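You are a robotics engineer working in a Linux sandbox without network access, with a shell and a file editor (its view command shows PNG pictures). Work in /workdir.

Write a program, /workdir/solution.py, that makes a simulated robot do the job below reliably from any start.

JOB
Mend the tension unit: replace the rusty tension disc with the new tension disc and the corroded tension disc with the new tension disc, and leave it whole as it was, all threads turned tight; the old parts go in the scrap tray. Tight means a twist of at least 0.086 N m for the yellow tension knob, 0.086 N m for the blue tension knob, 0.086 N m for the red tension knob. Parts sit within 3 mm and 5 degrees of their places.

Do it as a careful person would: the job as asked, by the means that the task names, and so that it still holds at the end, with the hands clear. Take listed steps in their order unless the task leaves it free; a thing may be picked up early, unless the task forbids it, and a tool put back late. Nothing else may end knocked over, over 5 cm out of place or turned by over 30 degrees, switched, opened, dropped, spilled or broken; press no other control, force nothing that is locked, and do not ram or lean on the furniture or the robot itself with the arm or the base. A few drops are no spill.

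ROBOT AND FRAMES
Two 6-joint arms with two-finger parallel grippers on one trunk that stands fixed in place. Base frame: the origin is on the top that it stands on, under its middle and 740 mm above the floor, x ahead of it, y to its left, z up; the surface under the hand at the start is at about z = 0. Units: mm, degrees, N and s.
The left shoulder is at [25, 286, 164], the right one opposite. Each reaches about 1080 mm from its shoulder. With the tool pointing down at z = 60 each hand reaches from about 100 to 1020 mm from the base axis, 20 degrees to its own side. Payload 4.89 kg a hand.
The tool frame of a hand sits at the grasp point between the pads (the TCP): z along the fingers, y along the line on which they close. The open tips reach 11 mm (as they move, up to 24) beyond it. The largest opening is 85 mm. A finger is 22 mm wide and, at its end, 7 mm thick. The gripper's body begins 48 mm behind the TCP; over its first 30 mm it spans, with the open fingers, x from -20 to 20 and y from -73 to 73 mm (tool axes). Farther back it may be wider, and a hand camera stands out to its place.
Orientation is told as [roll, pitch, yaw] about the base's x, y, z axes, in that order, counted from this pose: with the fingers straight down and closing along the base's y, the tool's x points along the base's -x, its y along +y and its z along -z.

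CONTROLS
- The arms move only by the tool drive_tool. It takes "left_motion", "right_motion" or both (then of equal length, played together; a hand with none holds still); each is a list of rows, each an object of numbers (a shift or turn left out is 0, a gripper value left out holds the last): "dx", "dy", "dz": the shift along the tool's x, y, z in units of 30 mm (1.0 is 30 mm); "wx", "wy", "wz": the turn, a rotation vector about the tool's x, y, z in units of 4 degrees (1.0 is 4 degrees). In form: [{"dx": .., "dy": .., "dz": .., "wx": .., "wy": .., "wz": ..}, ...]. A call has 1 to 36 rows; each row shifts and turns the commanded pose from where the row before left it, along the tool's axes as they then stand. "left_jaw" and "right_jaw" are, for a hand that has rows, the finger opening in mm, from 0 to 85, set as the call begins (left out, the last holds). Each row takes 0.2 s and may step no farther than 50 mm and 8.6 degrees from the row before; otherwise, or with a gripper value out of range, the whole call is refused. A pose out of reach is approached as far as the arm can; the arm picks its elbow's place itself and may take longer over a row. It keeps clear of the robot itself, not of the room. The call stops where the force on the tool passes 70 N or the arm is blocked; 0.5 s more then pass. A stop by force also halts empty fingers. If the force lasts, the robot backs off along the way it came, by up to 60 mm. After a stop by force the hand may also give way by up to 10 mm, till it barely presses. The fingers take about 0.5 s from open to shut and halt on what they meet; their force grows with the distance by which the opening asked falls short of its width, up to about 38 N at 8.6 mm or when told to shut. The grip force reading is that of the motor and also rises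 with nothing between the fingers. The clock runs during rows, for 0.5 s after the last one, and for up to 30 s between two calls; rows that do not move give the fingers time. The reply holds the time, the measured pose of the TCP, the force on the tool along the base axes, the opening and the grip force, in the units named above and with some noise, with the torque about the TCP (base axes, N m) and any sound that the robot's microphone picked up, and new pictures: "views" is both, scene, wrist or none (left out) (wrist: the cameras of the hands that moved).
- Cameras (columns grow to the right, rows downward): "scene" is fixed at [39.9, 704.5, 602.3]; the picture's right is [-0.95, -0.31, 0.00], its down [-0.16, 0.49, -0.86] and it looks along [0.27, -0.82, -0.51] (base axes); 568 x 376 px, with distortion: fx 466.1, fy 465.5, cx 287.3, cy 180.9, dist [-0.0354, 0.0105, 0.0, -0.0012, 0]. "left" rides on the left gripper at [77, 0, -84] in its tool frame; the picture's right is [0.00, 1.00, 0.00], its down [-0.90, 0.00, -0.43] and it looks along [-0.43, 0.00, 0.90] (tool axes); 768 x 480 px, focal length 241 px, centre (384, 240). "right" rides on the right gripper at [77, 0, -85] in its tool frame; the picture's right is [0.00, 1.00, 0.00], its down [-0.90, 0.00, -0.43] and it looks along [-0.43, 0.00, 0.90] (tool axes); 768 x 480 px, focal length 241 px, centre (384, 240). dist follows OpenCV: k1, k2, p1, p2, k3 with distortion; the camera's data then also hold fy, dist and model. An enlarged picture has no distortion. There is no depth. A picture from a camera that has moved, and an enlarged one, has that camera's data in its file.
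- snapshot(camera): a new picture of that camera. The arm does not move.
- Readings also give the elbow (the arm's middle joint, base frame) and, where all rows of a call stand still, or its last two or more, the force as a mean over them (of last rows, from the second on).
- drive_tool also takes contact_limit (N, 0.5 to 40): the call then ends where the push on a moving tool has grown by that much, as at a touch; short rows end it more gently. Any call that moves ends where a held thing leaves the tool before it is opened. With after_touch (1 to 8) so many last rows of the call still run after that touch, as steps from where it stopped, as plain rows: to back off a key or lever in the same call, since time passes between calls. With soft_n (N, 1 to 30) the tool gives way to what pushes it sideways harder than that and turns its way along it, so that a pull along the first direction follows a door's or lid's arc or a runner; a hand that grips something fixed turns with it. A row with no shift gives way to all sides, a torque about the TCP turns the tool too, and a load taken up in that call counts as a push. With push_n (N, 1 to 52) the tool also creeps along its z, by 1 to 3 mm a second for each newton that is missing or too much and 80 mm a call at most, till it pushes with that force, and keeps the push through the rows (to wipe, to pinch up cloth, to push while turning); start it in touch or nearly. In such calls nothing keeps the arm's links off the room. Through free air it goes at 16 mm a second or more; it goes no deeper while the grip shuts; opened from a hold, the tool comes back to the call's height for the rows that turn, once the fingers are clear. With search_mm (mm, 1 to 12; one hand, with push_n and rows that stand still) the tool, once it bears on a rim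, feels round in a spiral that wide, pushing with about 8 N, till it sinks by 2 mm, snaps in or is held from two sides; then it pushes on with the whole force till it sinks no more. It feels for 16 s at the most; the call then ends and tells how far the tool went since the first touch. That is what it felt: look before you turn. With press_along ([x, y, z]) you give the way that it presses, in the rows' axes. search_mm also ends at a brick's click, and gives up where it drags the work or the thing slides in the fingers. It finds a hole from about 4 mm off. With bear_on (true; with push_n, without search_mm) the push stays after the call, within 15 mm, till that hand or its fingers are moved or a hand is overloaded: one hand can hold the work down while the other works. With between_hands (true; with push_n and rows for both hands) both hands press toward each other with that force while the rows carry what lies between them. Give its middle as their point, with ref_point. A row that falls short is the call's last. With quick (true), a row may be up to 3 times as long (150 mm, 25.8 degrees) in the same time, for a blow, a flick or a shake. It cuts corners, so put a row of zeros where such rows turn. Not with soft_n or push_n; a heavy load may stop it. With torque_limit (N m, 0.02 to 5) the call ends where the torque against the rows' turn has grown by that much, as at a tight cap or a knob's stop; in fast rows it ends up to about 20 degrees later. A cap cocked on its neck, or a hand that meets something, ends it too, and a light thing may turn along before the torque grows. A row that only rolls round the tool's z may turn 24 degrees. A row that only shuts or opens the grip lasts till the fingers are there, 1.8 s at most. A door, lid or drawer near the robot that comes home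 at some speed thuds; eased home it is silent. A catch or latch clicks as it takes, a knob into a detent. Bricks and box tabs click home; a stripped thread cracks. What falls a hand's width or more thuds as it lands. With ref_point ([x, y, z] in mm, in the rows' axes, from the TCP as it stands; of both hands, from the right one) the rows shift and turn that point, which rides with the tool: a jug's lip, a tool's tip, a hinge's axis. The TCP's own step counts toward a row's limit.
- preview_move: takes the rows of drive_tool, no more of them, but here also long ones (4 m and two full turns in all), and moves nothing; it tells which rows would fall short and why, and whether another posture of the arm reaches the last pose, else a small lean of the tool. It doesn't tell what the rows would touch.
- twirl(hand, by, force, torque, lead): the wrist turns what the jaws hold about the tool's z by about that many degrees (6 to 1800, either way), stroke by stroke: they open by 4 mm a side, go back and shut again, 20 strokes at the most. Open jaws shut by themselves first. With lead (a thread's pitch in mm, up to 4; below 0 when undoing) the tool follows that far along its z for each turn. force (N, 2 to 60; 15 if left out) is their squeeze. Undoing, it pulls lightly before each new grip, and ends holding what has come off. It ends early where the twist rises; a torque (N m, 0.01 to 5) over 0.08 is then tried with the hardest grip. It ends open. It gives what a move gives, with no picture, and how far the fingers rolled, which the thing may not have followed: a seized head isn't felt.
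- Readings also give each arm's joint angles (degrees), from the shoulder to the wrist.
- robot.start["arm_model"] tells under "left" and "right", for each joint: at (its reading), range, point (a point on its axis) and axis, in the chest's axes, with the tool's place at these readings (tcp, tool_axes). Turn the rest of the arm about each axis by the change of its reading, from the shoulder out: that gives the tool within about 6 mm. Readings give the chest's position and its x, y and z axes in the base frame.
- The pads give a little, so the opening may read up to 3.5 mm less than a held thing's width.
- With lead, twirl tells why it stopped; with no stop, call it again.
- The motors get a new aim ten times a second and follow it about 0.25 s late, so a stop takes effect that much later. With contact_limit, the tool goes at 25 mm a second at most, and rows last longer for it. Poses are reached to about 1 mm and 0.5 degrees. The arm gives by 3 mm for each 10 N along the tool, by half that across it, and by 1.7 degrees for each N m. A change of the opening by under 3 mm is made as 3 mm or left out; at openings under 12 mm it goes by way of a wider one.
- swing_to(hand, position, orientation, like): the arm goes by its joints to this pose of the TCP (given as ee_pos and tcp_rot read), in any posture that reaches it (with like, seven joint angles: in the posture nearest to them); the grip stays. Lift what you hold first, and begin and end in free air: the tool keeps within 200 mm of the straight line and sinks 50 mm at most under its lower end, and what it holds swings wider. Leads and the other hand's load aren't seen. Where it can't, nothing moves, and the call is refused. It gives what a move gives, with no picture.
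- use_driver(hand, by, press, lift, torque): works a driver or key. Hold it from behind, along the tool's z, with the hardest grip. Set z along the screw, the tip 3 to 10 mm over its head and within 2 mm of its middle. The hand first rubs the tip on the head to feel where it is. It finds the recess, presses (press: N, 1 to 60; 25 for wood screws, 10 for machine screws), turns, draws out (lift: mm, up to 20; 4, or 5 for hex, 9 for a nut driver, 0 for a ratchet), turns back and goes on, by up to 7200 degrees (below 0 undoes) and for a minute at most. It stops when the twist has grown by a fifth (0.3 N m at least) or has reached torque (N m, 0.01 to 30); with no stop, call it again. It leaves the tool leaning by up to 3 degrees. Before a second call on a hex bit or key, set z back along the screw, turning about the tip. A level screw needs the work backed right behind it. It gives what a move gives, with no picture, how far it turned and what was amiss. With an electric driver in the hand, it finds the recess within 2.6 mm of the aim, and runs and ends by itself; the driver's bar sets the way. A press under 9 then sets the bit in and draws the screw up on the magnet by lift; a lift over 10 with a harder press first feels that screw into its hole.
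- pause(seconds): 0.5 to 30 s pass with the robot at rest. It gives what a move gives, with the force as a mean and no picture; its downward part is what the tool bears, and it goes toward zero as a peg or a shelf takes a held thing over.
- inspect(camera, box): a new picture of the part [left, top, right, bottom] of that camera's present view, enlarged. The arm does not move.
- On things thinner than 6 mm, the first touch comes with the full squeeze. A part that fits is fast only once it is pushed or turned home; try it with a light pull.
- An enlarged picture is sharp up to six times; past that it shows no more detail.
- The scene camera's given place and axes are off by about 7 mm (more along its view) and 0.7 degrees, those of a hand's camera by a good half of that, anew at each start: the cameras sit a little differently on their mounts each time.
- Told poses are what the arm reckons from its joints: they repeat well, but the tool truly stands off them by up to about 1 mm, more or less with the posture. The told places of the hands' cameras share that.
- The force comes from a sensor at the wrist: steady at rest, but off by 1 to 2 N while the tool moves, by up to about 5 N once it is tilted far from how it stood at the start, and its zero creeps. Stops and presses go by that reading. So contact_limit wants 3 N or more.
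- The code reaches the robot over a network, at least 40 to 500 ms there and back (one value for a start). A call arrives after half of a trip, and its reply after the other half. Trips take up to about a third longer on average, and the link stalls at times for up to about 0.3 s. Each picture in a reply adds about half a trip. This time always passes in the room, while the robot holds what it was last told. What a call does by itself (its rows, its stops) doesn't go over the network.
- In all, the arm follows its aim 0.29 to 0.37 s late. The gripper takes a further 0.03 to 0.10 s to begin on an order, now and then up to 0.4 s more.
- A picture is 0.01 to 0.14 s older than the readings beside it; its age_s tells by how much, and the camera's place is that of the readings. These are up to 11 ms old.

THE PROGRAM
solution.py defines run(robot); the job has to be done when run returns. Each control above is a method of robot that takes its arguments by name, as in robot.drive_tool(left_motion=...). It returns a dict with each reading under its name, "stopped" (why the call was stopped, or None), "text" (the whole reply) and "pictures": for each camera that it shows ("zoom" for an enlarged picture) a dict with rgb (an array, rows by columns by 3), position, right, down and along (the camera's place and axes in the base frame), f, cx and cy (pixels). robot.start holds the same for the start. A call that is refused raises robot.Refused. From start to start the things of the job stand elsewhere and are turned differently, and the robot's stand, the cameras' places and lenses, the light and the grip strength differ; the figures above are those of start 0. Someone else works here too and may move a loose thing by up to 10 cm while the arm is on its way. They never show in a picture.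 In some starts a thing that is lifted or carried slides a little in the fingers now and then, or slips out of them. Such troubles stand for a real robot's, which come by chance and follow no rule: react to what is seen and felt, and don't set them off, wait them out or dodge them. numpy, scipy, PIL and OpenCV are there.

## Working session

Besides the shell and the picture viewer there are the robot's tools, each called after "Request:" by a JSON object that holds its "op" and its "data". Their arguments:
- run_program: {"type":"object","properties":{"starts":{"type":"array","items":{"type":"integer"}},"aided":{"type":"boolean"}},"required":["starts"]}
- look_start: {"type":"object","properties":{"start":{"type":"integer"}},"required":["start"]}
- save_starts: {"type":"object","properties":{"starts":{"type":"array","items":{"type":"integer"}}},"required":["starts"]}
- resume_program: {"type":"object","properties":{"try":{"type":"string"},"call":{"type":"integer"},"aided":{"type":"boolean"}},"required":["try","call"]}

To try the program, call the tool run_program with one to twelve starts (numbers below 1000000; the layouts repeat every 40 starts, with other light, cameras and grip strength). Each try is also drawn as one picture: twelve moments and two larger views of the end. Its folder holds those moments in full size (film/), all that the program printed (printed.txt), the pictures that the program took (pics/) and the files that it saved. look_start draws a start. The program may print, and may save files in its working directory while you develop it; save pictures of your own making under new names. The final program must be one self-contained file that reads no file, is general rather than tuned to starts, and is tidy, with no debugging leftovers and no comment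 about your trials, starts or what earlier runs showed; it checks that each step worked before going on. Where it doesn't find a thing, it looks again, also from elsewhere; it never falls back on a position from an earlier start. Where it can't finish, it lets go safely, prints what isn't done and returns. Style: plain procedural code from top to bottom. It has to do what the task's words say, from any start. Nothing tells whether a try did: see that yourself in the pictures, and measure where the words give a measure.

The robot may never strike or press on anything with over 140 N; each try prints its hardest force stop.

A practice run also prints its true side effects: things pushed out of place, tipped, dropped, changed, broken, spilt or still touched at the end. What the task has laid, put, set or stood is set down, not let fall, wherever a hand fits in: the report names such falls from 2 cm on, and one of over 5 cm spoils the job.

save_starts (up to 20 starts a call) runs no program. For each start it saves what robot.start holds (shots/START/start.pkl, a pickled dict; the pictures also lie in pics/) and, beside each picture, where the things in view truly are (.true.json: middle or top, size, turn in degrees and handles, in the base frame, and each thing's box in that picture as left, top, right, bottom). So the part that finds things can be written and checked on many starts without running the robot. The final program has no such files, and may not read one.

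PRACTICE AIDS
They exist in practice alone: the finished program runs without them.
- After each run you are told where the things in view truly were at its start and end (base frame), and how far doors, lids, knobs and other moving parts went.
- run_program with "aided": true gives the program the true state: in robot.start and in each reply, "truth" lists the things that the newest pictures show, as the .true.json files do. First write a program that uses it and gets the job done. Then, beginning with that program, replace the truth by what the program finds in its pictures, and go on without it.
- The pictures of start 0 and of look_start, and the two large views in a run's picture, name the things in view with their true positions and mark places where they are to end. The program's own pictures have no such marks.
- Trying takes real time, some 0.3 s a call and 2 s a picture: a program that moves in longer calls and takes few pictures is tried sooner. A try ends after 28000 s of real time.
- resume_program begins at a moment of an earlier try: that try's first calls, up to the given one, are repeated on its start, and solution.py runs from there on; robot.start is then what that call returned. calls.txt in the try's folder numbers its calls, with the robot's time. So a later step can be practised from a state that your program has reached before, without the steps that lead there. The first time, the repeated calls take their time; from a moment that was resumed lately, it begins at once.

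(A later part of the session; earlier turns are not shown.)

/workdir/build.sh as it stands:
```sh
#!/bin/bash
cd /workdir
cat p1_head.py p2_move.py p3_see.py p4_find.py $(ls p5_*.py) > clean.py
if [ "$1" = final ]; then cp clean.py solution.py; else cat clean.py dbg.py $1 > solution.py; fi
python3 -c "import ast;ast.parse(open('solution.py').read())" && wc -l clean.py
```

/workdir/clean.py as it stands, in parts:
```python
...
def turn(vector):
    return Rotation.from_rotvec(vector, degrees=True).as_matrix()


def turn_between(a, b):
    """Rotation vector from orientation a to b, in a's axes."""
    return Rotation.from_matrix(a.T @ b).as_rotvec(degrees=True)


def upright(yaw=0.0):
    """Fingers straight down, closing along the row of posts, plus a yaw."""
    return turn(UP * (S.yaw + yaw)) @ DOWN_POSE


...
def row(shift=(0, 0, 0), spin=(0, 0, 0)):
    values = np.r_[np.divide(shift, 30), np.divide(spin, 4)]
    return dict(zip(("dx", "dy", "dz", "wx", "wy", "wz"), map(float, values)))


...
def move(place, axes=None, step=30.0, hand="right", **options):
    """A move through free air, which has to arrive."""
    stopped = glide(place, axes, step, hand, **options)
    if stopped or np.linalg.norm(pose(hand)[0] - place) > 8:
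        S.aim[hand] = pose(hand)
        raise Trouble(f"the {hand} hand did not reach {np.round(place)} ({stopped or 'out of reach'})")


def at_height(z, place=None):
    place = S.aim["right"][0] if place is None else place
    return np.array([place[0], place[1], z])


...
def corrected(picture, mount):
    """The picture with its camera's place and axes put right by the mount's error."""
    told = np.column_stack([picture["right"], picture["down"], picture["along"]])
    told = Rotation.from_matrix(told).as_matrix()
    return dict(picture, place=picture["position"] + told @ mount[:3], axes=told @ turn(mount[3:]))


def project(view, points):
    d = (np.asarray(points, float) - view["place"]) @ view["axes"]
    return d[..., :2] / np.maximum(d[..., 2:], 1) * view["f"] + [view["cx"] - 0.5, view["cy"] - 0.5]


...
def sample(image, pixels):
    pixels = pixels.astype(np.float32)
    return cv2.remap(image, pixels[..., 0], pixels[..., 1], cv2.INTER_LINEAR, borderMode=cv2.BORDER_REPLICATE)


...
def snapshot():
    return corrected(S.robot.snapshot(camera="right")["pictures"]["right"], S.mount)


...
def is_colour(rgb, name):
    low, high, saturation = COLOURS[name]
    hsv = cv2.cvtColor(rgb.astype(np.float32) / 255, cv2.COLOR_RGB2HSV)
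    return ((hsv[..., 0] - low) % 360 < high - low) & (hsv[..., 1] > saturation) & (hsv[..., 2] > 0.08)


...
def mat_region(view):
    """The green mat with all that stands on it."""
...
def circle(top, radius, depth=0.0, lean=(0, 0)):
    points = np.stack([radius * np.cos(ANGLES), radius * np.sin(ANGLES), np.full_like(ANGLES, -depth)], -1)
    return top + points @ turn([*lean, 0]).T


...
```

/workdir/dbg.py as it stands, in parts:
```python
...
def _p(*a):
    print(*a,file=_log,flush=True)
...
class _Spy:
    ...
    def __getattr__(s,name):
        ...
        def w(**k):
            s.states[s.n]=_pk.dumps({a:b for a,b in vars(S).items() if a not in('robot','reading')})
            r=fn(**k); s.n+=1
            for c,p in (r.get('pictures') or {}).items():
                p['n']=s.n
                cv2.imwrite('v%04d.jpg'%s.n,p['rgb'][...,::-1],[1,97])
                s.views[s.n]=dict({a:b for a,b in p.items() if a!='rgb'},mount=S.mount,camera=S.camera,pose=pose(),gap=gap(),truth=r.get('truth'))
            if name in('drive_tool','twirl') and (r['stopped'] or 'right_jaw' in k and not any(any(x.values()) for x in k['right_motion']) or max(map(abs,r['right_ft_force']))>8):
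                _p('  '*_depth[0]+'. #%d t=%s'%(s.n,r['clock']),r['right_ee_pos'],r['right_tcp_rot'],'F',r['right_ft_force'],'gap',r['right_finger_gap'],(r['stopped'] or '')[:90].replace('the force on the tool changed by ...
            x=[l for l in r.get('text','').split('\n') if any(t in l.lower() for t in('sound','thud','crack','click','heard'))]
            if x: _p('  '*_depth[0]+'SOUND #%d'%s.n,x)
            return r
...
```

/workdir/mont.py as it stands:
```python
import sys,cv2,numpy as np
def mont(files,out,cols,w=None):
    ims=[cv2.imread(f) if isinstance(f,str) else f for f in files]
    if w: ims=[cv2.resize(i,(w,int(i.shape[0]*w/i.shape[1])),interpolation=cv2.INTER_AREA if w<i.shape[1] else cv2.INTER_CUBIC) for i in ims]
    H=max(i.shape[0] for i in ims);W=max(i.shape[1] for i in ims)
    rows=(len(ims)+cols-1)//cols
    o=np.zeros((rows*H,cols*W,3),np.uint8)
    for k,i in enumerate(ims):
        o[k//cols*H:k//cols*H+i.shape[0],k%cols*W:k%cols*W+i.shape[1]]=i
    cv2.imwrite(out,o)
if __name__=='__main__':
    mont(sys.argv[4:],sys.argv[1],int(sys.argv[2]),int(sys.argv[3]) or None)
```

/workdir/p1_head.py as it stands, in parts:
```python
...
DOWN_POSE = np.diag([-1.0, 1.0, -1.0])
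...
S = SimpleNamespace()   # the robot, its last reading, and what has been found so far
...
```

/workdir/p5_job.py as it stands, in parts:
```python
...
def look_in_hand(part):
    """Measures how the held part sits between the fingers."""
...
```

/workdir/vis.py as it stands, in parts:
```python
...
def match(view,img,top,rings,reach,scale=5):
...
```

View /workdir/runs/016_start2/film.png

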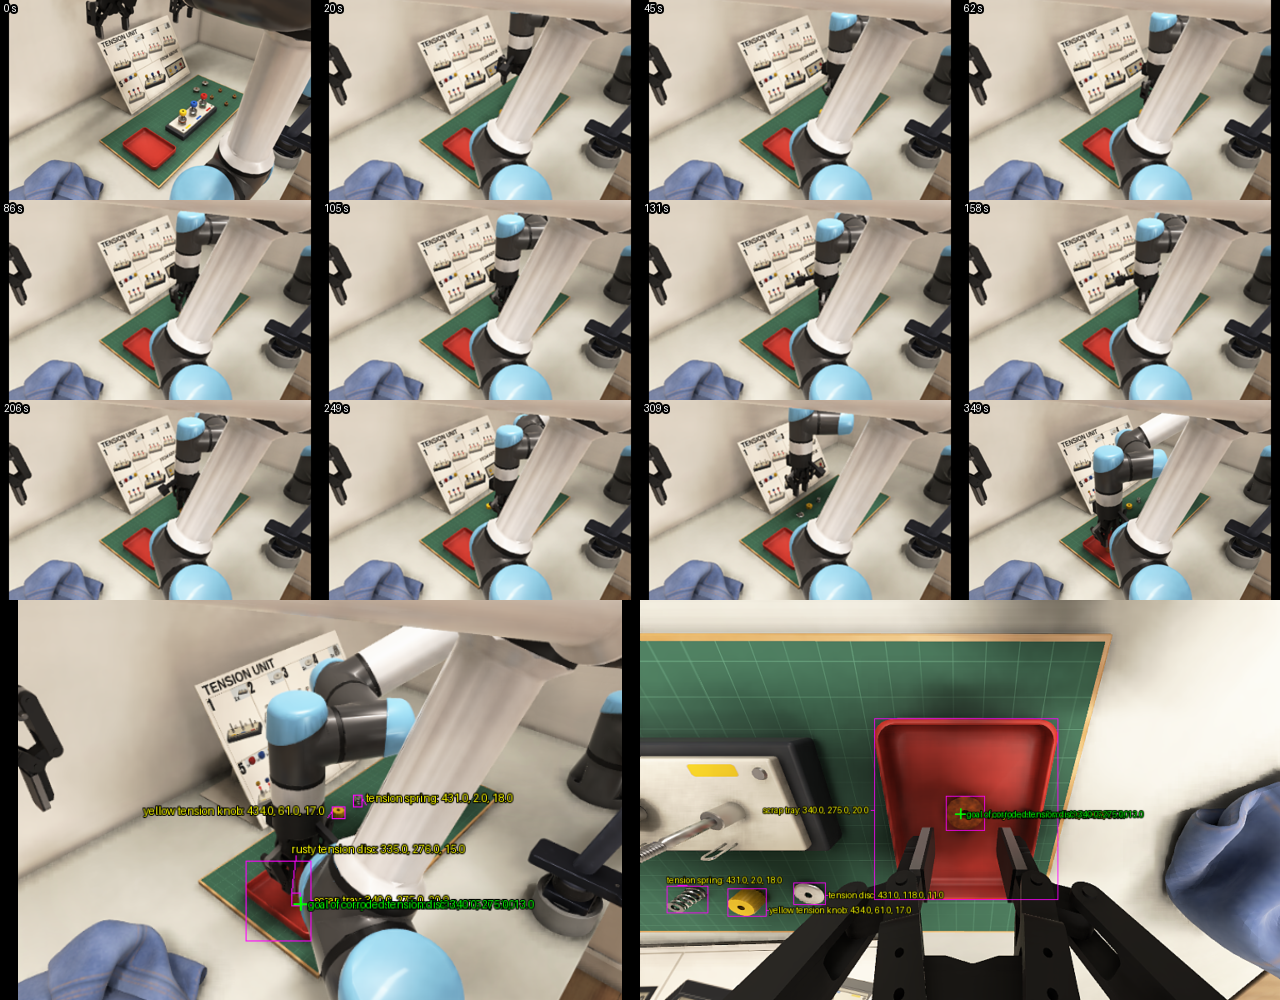

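```bash
cd /workdir && python3 - <<'E'
import json,glob,collections,pickle
c=collections.Counter()
for s in range(40):
    for f in glob.glob(f'shots/{s}/**/*.true.json',recursive=True):
        t=json.load(open(f))
        t=t if isinstance(t,list) else t.get('things',t)
        k=[x for x in t if x['name']=='blue tension knob']
        if k: c[tuple(k[0]['centre'][:2])]+=1; break
print(sorted(c.items()))
for s in (0,2,10,11,20):
    d=pickle.load(open(f'shots/{s}/start.pkl','rb'))
    print(d['left_ee_pos'],d['left_joint angles'][0],d['right_ee_pos'],d['chest position'],d['arm_model']['left']['point'][:2],d['arm_model']['left']['range'][:2])
E
cat > x3.py <<'E'

def mend(to_do):
    S.yaw=0
    for hand in ("left", "right"):
        move(at_height(380, S.aim[hand][0]), hand=hand)
    move([330,-60,200],DOWN_POSE,step=45)
    for park in ([560,200,620],[600,420,480],[520,520,420]):
        move(at_height(max(park[2],S.aim['left'][0][2]),S.aim['left'][0]),hand='left',step=45)
        try: move(park,hand='left',step=45)
        except Trouble as e: _p(e)
        _p('park',park,S.reading['left_joint angles'],S.reading['left_elbow'])
        for yaw in (0,90,179):
            for y in (225,275,325,375):
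                o=[]
                for x in (170,210,250,290,330):
                    p,a=S.aim['right']; b=upright(yaw)
                    rows=[row(spin=turn_between(a,b)),row(b.T@(np.array([x,y,130])-p)),row(b.T@np.array([0,0,-95.]))]
                    r=S.robot.preview_move(right_motion=rows)
                    t=r['text']; 
                    if (yaw,y,x) in((0,225,330),(0,375,170)): _p(t[:400],{k:v for k,v in r.items() if k not in('text',)})
                    o.append('X' if 'short' in t and 'no row' not in t.lower() and 'none' not in t.lower() else '.')
                _p(yaw,y,''.join(o))
    S.robot.snapshot(camera='left'); S.robot.snapshot(camera='scene')
E
sed -i "s/            if name in('drive_tool','twirl') and/            if name in('drive_tool','twirl') and 'right_motion' in k and/" dbg.py; ./build.sh x3.py
```

```text
[((220.0, -40.0), 4), ((220.0, 10.0), 14), ((220.0, 60.0), 3), ((270.0, -90.0), 1), ((270.0, -40.0), 6), ((270.0, 10.0), 1), ((270.0, 60.0), 1), ((270.0, 110.0), 2), ((320.0, -90.0), 1), ((320.0, -40.0), 1), ((320.0, 60.0), 4), ((320.0, 110.0), 2)]
[538.6, 157.3, 290.7] 14.6 [495.6, -262.5, 349.0] [0.1, 0.1, 164.1] [[60.0, 420.0, 0.0], [25.3, 286.4, 0.0]] [[-170.0, 170.0], [-95.0, 112.0]]
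[506.2, 241.8, 366.9] 5.6 [542.8, -144.5, 305.9] [0.1, -0.0, 164.0] [[60.0, 420.0, 0.0], [46.6, 282.7, 0.0]] [[-170.0, 170.0], [-95.0, 112.0]]
[572.3, 283.7, 361.1] 0.2 [542.4, -143.3, 347.4] [-0.0, -0.1, 163.8] [[60.0, 420.0, 0.0], [59.4, 282.0, 0.0]] [[-170.0, 170.0], [-95.0, 112.0]]
[553.0, 241.6, 377.5] 5.1 [489.8, -273.0, 292.0] [-0.2, -0.0, 163.9] [[60.0, 420.0, 0.0], [47.8, 282.5, 0.0]] [[-170.0, 170.0], [-95.0, 112.0]]
[388.5, -8.3, 363.5] 38.1 [427.9, -481.1, 305.3] [0.0, 0.0, 164.0] [[60.0, 420.0, 0.0], [-25.2, 311.4, 0.0]] [[-170.0, 170.0], [-95.0, 112.0]]
842 clean.py
```

Request:
{"op": "run_program", "data": {"starts": [10]}}

```text
start 10: the program ran to its end; ended at 42 s after 192 calls; force stops 0; side effects: none; picture: runs/017_start10/film.png
truly, at the start (base frame, mm): tension disc middle [320.0, -110.0, 23.0], turned -90.0 degrees; tension disc middle [220.0, 125.0, 59.0], turned -90.0 degrees; tension spring middle [220.0, 125.0, 70.0], turned -90.0 degrees; tension disc middle [220.0, 60.0, 55.0], turned -90.0 degrees; tension disc middle [220.0, 60.0, 59.0], turned -90.0 degrees; tension spring middle [220.0, 60.0, 70.0], turned -90.0 degrees; tension disc middle [320.0, -180.0, 23.0], turned -90.0 degrees; tension disc middle [220.0, -5.0, 59.0], turned -90.0 degrees; tension spring middle [220.0, -5.0, 70.0], turned -90.0 degrees; yellow tension knob middle [220.0, 125.0, 87.0], turned -90.0 degrees; blue tension knob middle [220.0, 60.0, 87.0], turned -90.0 degrees; red tension knob middle [220.0, -5.0, 87.0], turned -90.0 degrees; rusty tension disc middle [220.0, 125.0, 55.0], turned -90.0 degrees; tray top [240.0, 275.0, 13.0], turned 0.0 degrees; tension unit leaflet middle [537.0, 34.0, 133.0], turned -93.0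 degrees
truly, at the end (base frame, mm): tension disc middle [320.0, -110.0, 23.0], turned -90.0 degrees; tension disc middle [220.0, 125.0, 59.0], turned -90.0 degrees; tension spring middle [220.0, 125.0, 70.0], turned -90.0 degrees; tension disc middle [220.0, 60.0, 55.0], turned -90.0 degrees; tension disc middle [220.0, 60.0, 59.0], turned -90.0 degrees; tension spring middle [220.0, 60.0, 70.0], turned -90.0 degrees; tension disc middle [320.0, -180.0, 23.0], turned -90.0 degrees; tension disc middle [220.0, -5.0, 59.0], turned -90.0 degrees; yellow tension knob middle [220.0, 125.0, 87.0], turned -90.0 degrees; blue tension knob middle [220.0, 60.0, 87.0], turned -90.0 degrees; red tension knob middle [220.0, -5.0, 87.0], turned -90.0 degrees; rusty tension disc middle [220.0, 125.0, 55.0], turned -90.0 degrees; tray top [240.0, 275.0, 13.0], turned 0.0 degrees; tension unit leaflet middle [537.0, 34.0, 133.0], turned -93.0 degrees; tension bracket middle [220.0, 60.0, 50.0], turned -90.0 degrees; repair board middle [260.0, 60.0, 15.0], turned -90.0 degrees
The tension unit is mended.
```

```bash
cd /workdir && cut -c1-500 runs/017_start10/log.txt
```

```text
park [560, 200, 620] [9.6, 31.1, 0.0, 1.1, 32.5, 90.1, 9.6] [275.0, 377.0, 528.0]
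every row is in reach {'stopped': None, 'every row is in reach': '', 'pictures': {}}
0 225 XXXX.
0 275 XXXX.
0 325 XXXX.
right hand would fall short: row 2, 3 (row 2: the arm would meet the other arm; short by 274.0 mm and 0.0 degrees; no clear posture reaches the last pose from here) {'stopped': None, 'right hand would fall short': 'row 2, 3 (row 2: the arm would meet the other arm; short by 274.0 mm and 0.0 degrees; no clear posture reaches the last pose from here)', 'pictures': {}}
0 375 XXXXX
90 225 XXXX.
90 275 XXXX.
90 325 XXXX.
90 375 XXXXX
179 225 XXXX.
179 275 XXXX.
179 325 XXXX.
179 375 XXXXX
park [600, 420, 480] [-14.4, 6.7, 0.0, 63.1, 70.9, 90.1, -14.6] [110.0, 425.1, 586.1]
every row is in reach {'stopped': None, 'every row is in reach': '', 'pictures': {}}
0 225 XXX..
0 275 XXX..
0 325 XXX..
right hand would fall short: row 2, 3 (row 2: the arm would meet the other arm; short by 182.0 mm and 0.0 degrees; no clear posture reaches the last pose from here) {'stopped': None, 'right hand would fall short': 'row 2, 3 (row 2: the arm would meet the other arm; short by 182.0 mm and 0.0 degrees; no clear posture reaches the last pose from here)', 'pictures': {}}
0 375 XXX..
90 225 XX...
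90 275 XXX..
90 325 XX...
90 375 XX...
179 225 XX...
179 275 XX...
179 325 XX...
179 375 XX...
park [520, 520, 420] [-28.9, -4.5, 0.0, 83.6, 79.2, 89.9, -28.9] [33.9, 397.8, 587.9]
every row is in reach {'stopped': None, 'every row is in reach': '', 'pictures': {}}
0 225 XXX..
0 275 XXXX.
0 325 XXXX.
right hand would fall short: row 2, 3 (row 2: the arm would meet the other arm; short by 185.0 mm and 0.0 degrees; no clear posture reaches the last pose from here) {'stopped': None, 'right hand would fall short': 'row 2, 3 (row 2: the arm would meet the other arm; short by 185.0 mm and 0.0 degrees; no clear posture reaches the last pose from here)', 'pictures': {}}
0 375 XXX..
90 225 XXX..
90 275 XXX..
90 325 XXX..
90 375 XXX..
179 225 XX...
179 275 XXX..
179 325 XXX..
179 375 XXX..
> withdraw() t=31.2
mount [0. 0. 0. 0. 0. 0.] real 56
```

```bash
cd /workdir && cat > x3.py <<'E'

def reach(goal,yaw):
    p,a=S.aim['right']; b=upright(yaw)
    mid=np.array([max(goal[0],330),goal[1],max(135,goal[2])])
    rows=[row(spin=turn_between(a,b)),row(b.T@(mid-p)),row(b.T@(at_height(mid[2],goal)-mid)),row(b.T@(goal-at_height(mid[2],goal)))]
    return '.' if 'every row' in S.robot.preview_move(right_motion=rows)['text'] else 'X'
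def mend(to_do):
    S.yaw=0
    for hand in ("left", "right"):
        move(at_height(380, S.aim[hand][0]), hand=hand)
    move([330,-160,200],DOWN_POSE,step=45)
    for park in ([470,212,543],[330,209,645],[300,150,660]):
        try: move(park,hand='left',step=45)
        except Trouble as e: _p(e)
        _p('park',park,S.reading['left_joint angles'],S.reading['left_elbow'])
        for yaw in (0,179):
            _p(yaw,[(y,''.join(reach(np.array([x,y,35.]),yaw) for x in (150,180,210,240,270,300))) for y in (125,225,275,325,375)])
        for z in (200,280):
            _p('z',z,[(y,''.join(reach(np.array([x,y,z]),0) for x in (200,260,320,380,440))) for y in (-40,60,160,260)])
        if park[0]==470:
            for k in range(2):
                move(park,turn([0,-60*(k+1),0])@DOWN_POSE,hand='left'); S.robot.snapshot(camera='left')
            move(park,turn([0,0,80])@turn([0,-90,0])@DOWN_POSE,hand='left'); S.robot.snapshot(camera='left')
            move(park,DOWN_POSE,hand='left')
    S.robot.snapshot(camera='scene')
E
./build.sh x3.py
```

```text
842 clean.py
```

Request:
{"op": "run_program", "data": {"starts": [10], "aided": true}}

```text
start 10: the program ran to its end; ended at 69 s after 315 calls; force stops 0; side effects: none; picture: runs/018_start10/film.png
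truly, at the start (base frame, mm): tension disc middle [320.0, -110.0, 23.0], turned -90.0 degrees; tension disc middle [220.0, 125.0, 59.0], turned -90.0 degrees; tension spring middle [220.0, 125.0, 70.0], turned -90.0 degrees; tension disc middle [220.0, 60.0, 55.0], turned -90.0 degrees; tension disc middle [220.0, 60.0, 59.0], turned -90.0 degrees; tension spring middle [220.0, 60.0, 70.0], turned -90.0 degrees; tension disc middle [320.0, -180.0, 23.0], turned -90.0 degrees; tension disc middle [220.0, -5.0, 59.0], turned -90.0 degrees; tension spring middle [220.0, -5.0, 70.0], turned -90.0 degrees; yellow tension knob middle [220.0, 125.0, 87.0], turned -90.0 degrees; blue tension knob middle [220.0, 60.0, 87.0], turned -90.0 degrees; red tension knob middle [220.0, -5.0, 87.0], turned -90.0 degrees; rusty tension disc middle [220.0, 125.0, 55.0], turned -90.0 degrees; tray top [240.0, 275.0, 13.0], turned 0.0 degrees; tension unit leaflet middle [537.0, 34.0, 133.0], turned -93.0 degrees
truly, at the end (base frame, mm): tension disc middle [320.0, -110.0, 23.0], turned -90.0 degrees; tension disc middle [220.0, 125.0, 59.0], turned -90.0 degrees; tension spring middle [220.0, 125.0, 70.0], turned -90.0 degrees; tension disc middle [220.0, 60.0, 55.0], turned -90.0 degrees; tension disc middle [220.0, 60.0, 59.0], turned -90.0 degrees; tension spring middle [220.0, 60.0, 70.0], turned -90.0 degrees; tension disc middle [320.0, -180.0, 23.0], turned -90.0 degrees; tension disc middle [220.0, -5.0, 59.0], turned -90.0 degrees; tension spring middle [220.0, -5.0, 70.0], turned -90.0 degrees; yellow tension knob middle [220.0, 125.0, 87.0], turned -90.0 degrees; blue tension knob middle [220.0, 60.0, 87.0], turned -90.0 degrees; red tension knob middle [220.0,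 -5.0, 87.0], turned -90.0 degrees; rusty tension disc middle [220.0, 125.0, 55.0], turned -90.0 degrees; corroded tension disc middle [220.0, -5.0, 55.0], turned -90.0 degrees; tray top [240.0, 275.0, 13.0], turned 0.0 degrees; tension unit leaflet middle [537.0, 34.0, 133.0], turned -93.0 degrees
The tension unit is mended.
```

```bash
cd /workdir && cut -c1-300 runs/018_start10/log.txt; python3 mont.py v/a.png 2 640 runs/018_start10/v*.jpg
```

```text
park [470, 212, 543] [9.9, -0.2, 0.0, 60.3, 60.3, 90.1, 9.9] [57.0, 412.9, 589.1]
0 [(125, '......'), (225, 'XX....'), (275, 'XXX...'), (325, 'XXX...'), (375, 'XXX...')]
179 [(125, '......'), (225, 'X.....'), (275, 'X.....'), (325, 'X.....'), (375, 'XX....')]
z 200 [(-40, '.....'), (60, '.....'), (160, '.....'), (260, '.....')]
z 280 [(-40, '.....'), (60, '.....'), (160, '....X'), (260, '...XX')]
the left hand did not reach [330 209 645] (out of reach)
park [330, 209, 645] [8.3, -25.3, 0.0, 74.6, 68.6, 100.8, -35.3] [-121.0, 438.9, 548.2]
0 [(125, '......'), (225, 'XX....'), (275, 'XXX...'), (325, 'XXX...'), (375, 'XXX...')]
179 [(125, '......'), (225, 'X.....'), (275, 'XX....'), (325, 'X.....'), (375, 'XX....')]
z 200 [(-40, '.....'), (60, '.....'), (160, '.....'), (260, '.....')]
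z 280 [(-40, '.....'), (60, '.....'), (160, '.....'), (260, '.....')]
park [300, 150, 660] [40.0, -7.9, 0.0, 52.4, 55.3, 109.5, -3.6] [11.0, 452.2, 584.9]
0 [(125, '......'), (225, '......'), (275, '......'), (325, 'XX....'), (375, 'XXX...')]
179 [(125, '......'), (225, '......'), (275, '......'), (325, 'X.....'), (375, 'XX....')]
z 200 [(-40, '.....'), (60, '.....'), (160, '.....'), (260, '.....')]
z 280 [(-40, '.....'), (60, '.....'), (160, '.....'), (260, '.....')]
> withdraw() t=52.1
mount [0. 0. 0. 0. 0. 0.] real 76
```

View /workdir/v/a.png

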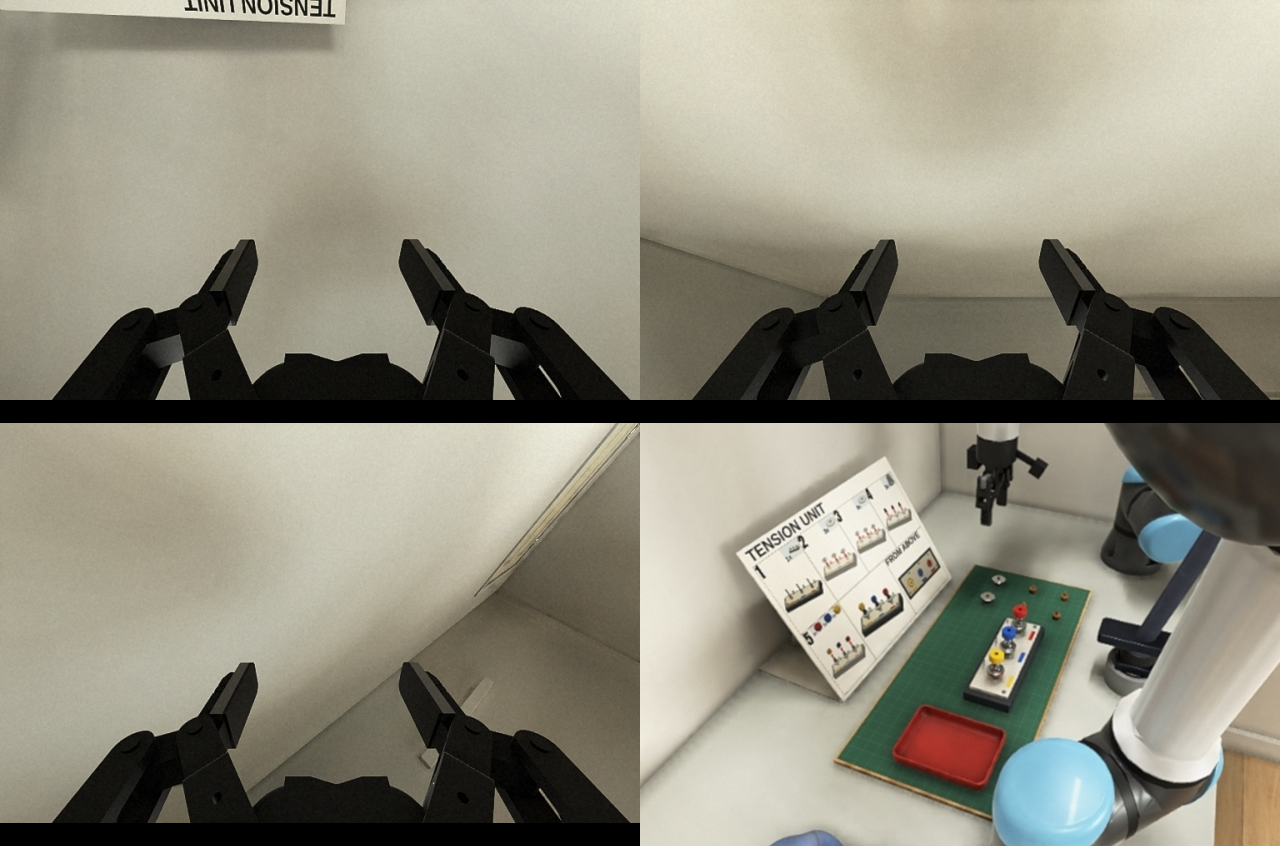

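```bash
cd /workdir && python3 mont.py v/a.png 3 480 runs/016_start10/v0013.jpg runs/016_start11/v0013.jpg runs/016_start7/v0011.jpg runs/016_start1/v0065.jpg runs/016_start1/v0061.jpg runs/016_start1/v0057.jpg; ls runs/016_start7/v00[0-2]*; ls runs/016_start10/pics | head -30
```

```text
runs/016_start7/v0005.jpg
runs/016_start7/v0008.jpg
runs/016_start7/v0011.jpg
runs/016_start7/v0014.jpg
runs/016_start7/v0017.jpg
runs/016_start7/v0020.jpg
runs/016_start7/v0028.jpg
000_left.json
000_left.png
000_right.json
000_right.png
000_scene.json
000_scene.png
006_right.json
006_right.png
008_right.json
008_right.png
012_zoom.json
012_zoom.png
015_zoom.json
015_zoom.png
019_zoom.json
019_zoom.png
023_zoom.json
023_zoom.png
027_zoom.json
027_zoom.png
```

View /workdir/v/a.png

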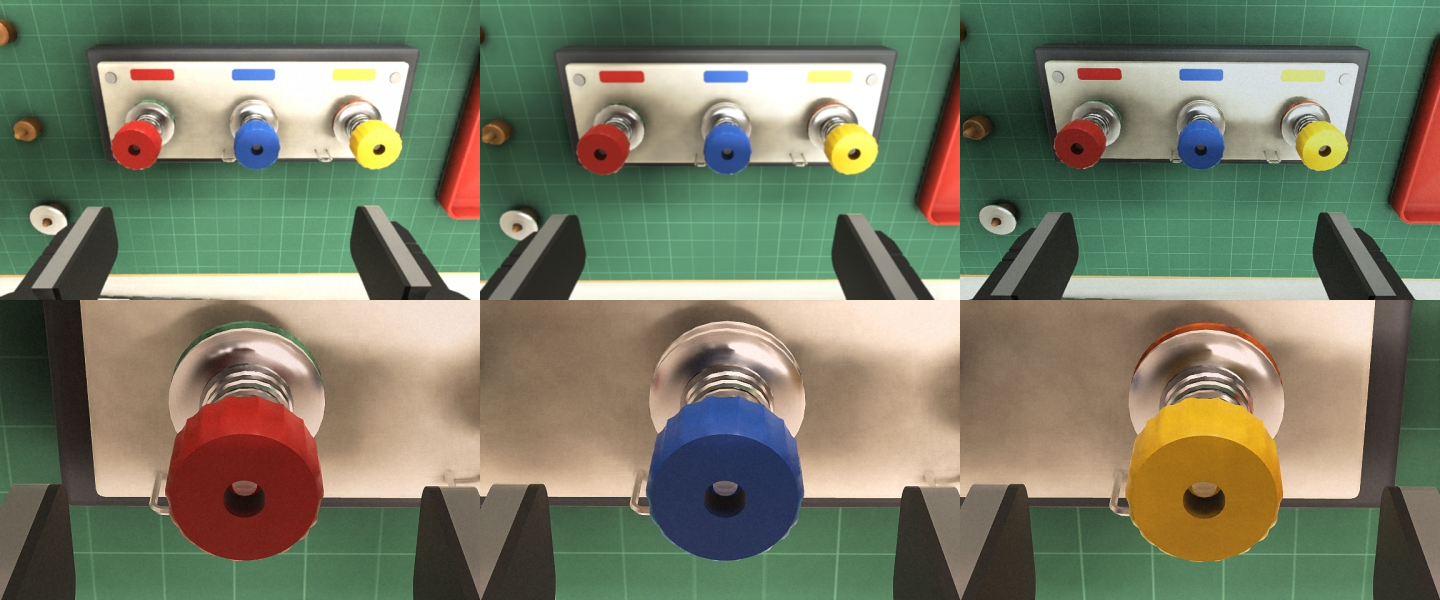

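```bash
cd /workdir && python3 - <<'E'
import re,glob,numpy as np
for d in sorted(glob.glob('runs/016_*')):
    L=open(d+'/log.txt').read().split('\n'); o=[]; ns=0; nt=0; none=0
    for i,l in enumerate(L):
        if '> look_in_hand' in l:
            m=re.search(r'locate\(view#(\d+), (\w+), (\[.*?\]), 10\) = (.*)',L[i+1])
            if m[4]=='None': o.append(f'#{m[1]}{m[2]}:None'); continue
            e=np.array(eval(m[3])); t=np.array(eval(re.search(r'top=(\[.*?\])',m[4])[1])); a=np.array(eval(re.search(r'axis=(\[.*?\])',m[4])[1]))
            dd=t-e
            if np.abs(dd).max()>1.2 or np.abs(a[:2]).max()>0.03: o.append(f'#{m[1]}{m[2]}:{dd.round(1).tolist()}{a[:2].tolist()}')
        if 'sank' in l or 'felt' in l: ns+=1
        if '> thread_on' in l: nt+=1
        if 'locate' in l and l.endswith('None') and i>60: none+=1
    print(d[5:],'thread_on',nt,'search',ns,'None',none,' '.join(o), [l for l in L if 'SOUND' in l][:3])
E
grep -n "stroke\|> tighten\|> screw_down\|> unscrew" runs/016_start7/log.txt | cut -c1-110 | head -32
```

```text
016_start1 thread_on 4 search 1 None 0  []
016_start10 thread_on 0 search 0 None 0  []
016_start11 thread_on 0 search 0 None 0  []
016_start12 thread_on 0 search 0 None 0  []
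016_start13 thread_on 8 search 2 None 0 #565spring:[0.0, -0.0, -3.1][0.0, -0.0] []
016_start14 thread_on 0 search 0 None 0  []
016_start2 thread_on 0 search 0 None 0  []
016_start3 thread_on 0 search 0 None 0  []
016_start4 thread_on 4 search 0 None 0 #206disc:[0.0, -0.5, -0.1][-0.03, -0.04] #229disc:[0.0, -0.7, -0.3][-0.01, -0.04] []
016_start6 thread_on 0 search 0 None 0  []
016_start7 thread_on 8 search 0 None 0  []
016_start8 thread_on 0 search 0 None 0  []
61:  > unscrew({name=yellow knob, top=[269.73, 74.96, 94.84], offset=None, axis=None}) t=107.9
63:    stroke(-320.000) = [-319.800, False]
66:    stroke(-320.000) = [-319.800, False]
69:    stroke(-320.000) = [-319.800, False]
72:    stroke(-320.000) = [-319.900, False]
75:    stroke(-320.000) = [-320.000, False]
78:    stroke(-320.000) = [-319.800, False]
81:    stroke(-320.000) = [-320.200, False]
165:  > screw_down(yellow) t=483.5
167:    stroke(320.000, 24) = [320.200, False]
169:    stroke(320.000, 24) = [320.200, False]
171:    stroke(320.000, 24) = [320.100, False]
173:    stroke(320.000, 24) = [320.100, False]
175:    stroke(320.000, 24) = [320.100, False]
177:    stroke(320.000, 10) = [320.300, False]
180:    stroke(320.000, 10) = [243.800, True]
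185:  > tighten(yellow) t=594.8
189:    stroke(68, 2) = [7.600, True]
192:    stroke(68, 2) = [2.100, True]
206:  > unscrew({name=red knob, top=[270.06, -55.17, 94.94], offset=None, axis=None}) t=636.6
208:    stroke(-320.000) = [-319.800, False]
211:    stroke(-320.000) = [-319.800, False]
214:    stroke(-320.000) = [-319.700, False]
217:    stroke(-320.000) = [-319.900, False]
220:    stroke(-320.000) = [-319.900, False]
223:    stroke(-320.000) = [-319.700, False]
226:    stroke(-320.000) = [-319.900, False]
310:  > screw_down(red) t=1024.1
312:    stroke(320.000, 24) = [319.600, False]
314:    stroke(320.000, 24) = [319.800, False]
316:    stroke(320.000, 24) = [319.800, False]
318:    stroke(320.000, 24) = [320.000, False]
```

```bash
cd /workdir && cat > t_col.py <<'E'
import pickle,re,glob,numpy as np,cv2
exec(open('clean.py').read())
def load(d,n,V):
    v=dict(V[n]); v['rgb']=cv2.imread(f'{d}/v{n:04d}.jpg')[...,::-1].copy(); return corrected(v,v['mount'])
def hsv(c): return cv2.cvtColor(np.float32(c).reshape(1,-1,3)/255,cv2.COLOR_RGB2HSV)[0]
for d in sorted(glob.glob('runs/016_*'))+['runs/012_start5']:
    V=pickle.load(open(d+'/views.pkl','rb')); L=open(d+'/log.txt').read()
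    M=re.findall(r'disc_state\(view#(\d+), (\[.*?\])\)',L)[:6]
    if not M: continue
    v0=load(d,min(V),V); mat=np.median(v0['rgb'][mat_region(v0)&is_colour(v0['rgb'],'green')],axis=0)
    g=np.array([62,118,88])/mat; g/=g[1]
    o=[]
    for n,t in M[1::2]:
        v=load(d,int(n),V); top=np.array(eval(t))
        edge=circle(top,14.8,1.6); toward=(v['place']-top)[:2]
        edge=edge[(edge-top)[:,:2]@toward>0.6*14.6*np.linalg.norm(toward)]
        c=sample(v['rgb'],project(v,edge)[None])[0]
        c=np.median(c,axis=0); a=hsv(c)[0]; b=hsv(c*g)[0]
        o.append('%3d %.2f|%3d %.2f %.2f'%(a[0],a[1],b[0],b[1],b[2]))
    print(d[9:].ljust(8),mat,'  '.join(o))
E
python3 t_col.py; python3 - <<'E'
import pickle
V=pickle.load(open('/workdir/runs/016_start4/views.pkl','rb'))
print(V[454]['truth'][:2])
E
```

```text
start1   [ 70. 102.  74.]  16 0.80| 23 0.74 0.50   26 0.24|129 0.12 0.67  119 0.31|142 0.47 0.42
start12  [56. 91. 69.]  18 0.78| 23 0.75 0.46   42 0.16|108 0.13 0.54  133 0.34|142 0.44 0.40
start13  [37. 66. 55.]  19 0.71| 23 0.72 0.62  131 0.03|102 0.12 0.73  154 0.41|144 0.45 0.54
start14  [52. 85. 68.]  18 0.74| 24 0.72 0.42   41 0.11|108 0.14 0.59  142 0.37|142 0.46 0.45
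start2   [ 64. 102.  80.]  19 0.75| 25 0.72 0.54   38 0.13|114 0.13 0.72  138 0.36|143 0.46 0.58
start3   [47. 80. 64.]  19 0.71| 23 0.70 0.58   67 0.07|112 0.13 0.71  149 0.40|146 0.46 0.62
start4   [54. 86. 65.]  18 0.77| 23 0.73 0.54   36 0.17|112 0.12 0.58  128 0.33|139 0.44 0.44
start6   [ 59. 100.  78.]  20 0.71| 25 0.69 0.78   90 0.01|152 0.11 1.00  137 0.38|139 0.45 0.59
start7   [48. 82. 63.]  20 0.76| 24 0.74 0.51   65 0.10|111 0.13 0.59  135 0.38|139 0.45 0.46
start8   [49. 83. 69.]  19 0.68| 24 0.68 0.70   85 0.03|116 0.13 0.94  143 0.37|138 0.44 0.48
start5   [51. 80. 61.]  19 0.76| 25 0.71 0.71   33 0.13|131 0.13 0.83  133 0.32|143 0.44 0.54
[{'name': 'tension disc', 'centre': [269.0, 25.0, 55.0], 'size': [30.0, 30.0, 4.0], 'yaw': -90.0, 'tilt': 0, 'foot_top_z': [53.0, 57.0]}, {'name': 'tension disc', 'centre': [269.0, 24.0, 59.0], 'size': [30.0, 30.0, 4.0], 'yaw': -90.0, 'tilt': 0, 'foot_top_z': [57.0, 61.0]}]
```

```bash
cd /workdir && python3 - <<'E'
import re,glob,numpy as np,collections,pickle
R=collections.defaultdict(list)
for d in sorted(glob.glob('runs/016_*')):
    L=open(d+'/log.txt').read().split('\n'); ctx=''
    V=pickle.load(open(d+'/views.pkl','rb'))
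    for i,l in enumerate(L):
        m=re.match(r'\s*> (\w+)',l)
        if m: ctx=m[1]
        if 'look_in_hand() =' in l: ctx='after'
        m=re.search(r'locate\(view#(\d+), (\w+), (\[.*?\]), \d+\) = (.*)',l)
        if m:
            if m[4]=='None': R[ctx,m[2]].append((0,0,0)); continue
            t=np.array(eval(re.search(r'top=(\[.*?\])',m[4])[1]))
            tr=[np.array(x['centre']) for x in V[int(m[1])]['truth'] or [] if m[2] in x['name'] and 'centre' in x]
            e=min([np.abs(t-c)[:2].max() for c in tr],default=0)
            R[ctx,m[2]].append((float(re.search(r'seen=([\d.]+)',m[4])[1]),float(re.search(r'score=([\d.]+)',m[4])[1]),e))
for k,v in sorted(R.items()):
    v=np.array(v); ok=v[v[:,0]>0]
    print(k,len(v),'none',len(v)-len(ok),'seen',np.percentile(ok[:,0],[0,10,50]).round(2),'score',np.percentile(ok[:,1],[0,10,50]).round(2),'err',np.percentile(ok[:,2],[50,100]).round(1))
E
```

```text
('after', 'disc') 18 none 0 seen [0.66 0.75 0.84] score [0.72 0.77 0.9 ] err [0.6 1.5]
('after', 'knob') 13 none 0 seen [0.83 0.84 0.86] score [0.81 0.82 0.83] err [0.4 1.6]
('after', 'spring') 13 none 0 seen [0.95 0.98 0.99] score [0.87 0.87 0.9 ] err [0.5 1.5]
('calibrate', 'knob') 158 none 35 seen [0.45 0.48 0.54] score [0.63 0.68 0.73] err [ 3.7 12.3]
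('find_new_disc', 'disc') 6 none 0 seen [0.68 0.68 0.74] score [0.8  0.8  0.89] err [0.5 0.6]
('free_spots', 'knob') 13 none 0 seen [0.82 0.82 0.87] score [0.78 0.78 0.78] err [0.3 1.5]
('look_in_hand', 'disc') 30 none 0 seen [0.5  0.62 0.84] score [0.59 0.64 0.85] err [0.6 1.6]
('look_in_hand', 'knob') 19 none 0 seen [0.9  0.93 0.96] score [0.84 0.85 0.87] err [0.6 1.9]
('look_in_hand', 'spring') 20 none 0 seen [0.89 0.9  0.93] score [0.67 0.71 0.83] err [0.6 1.4]
('old_discs_on', 'knob') 36 none 0 seen [0.81 0.84 0.92] score [0.76 0.78 0.79] err [0.4 1.3]
('pick', 'disc') 12 none 0 seen [0.7  0.8  0.85] score [0.88 0.89 0.9 ] err [0.4 0.9]
('pick', 'knob') 6 none 0 seen [0.84 0.84 0.86] score [0.83 0.83 0.84] err [0.3 0.7]
('pick', 'spring') 6 none 0 seen [1. 1. 1.] score [0.89 0.9  0.9 ] err [0.4 0.6]
('touch_knob', 'knob') 120 none 10 seen [0.46 0.54 0.71] score [0.55 0.64 0.75] err [1.  5.6]
```

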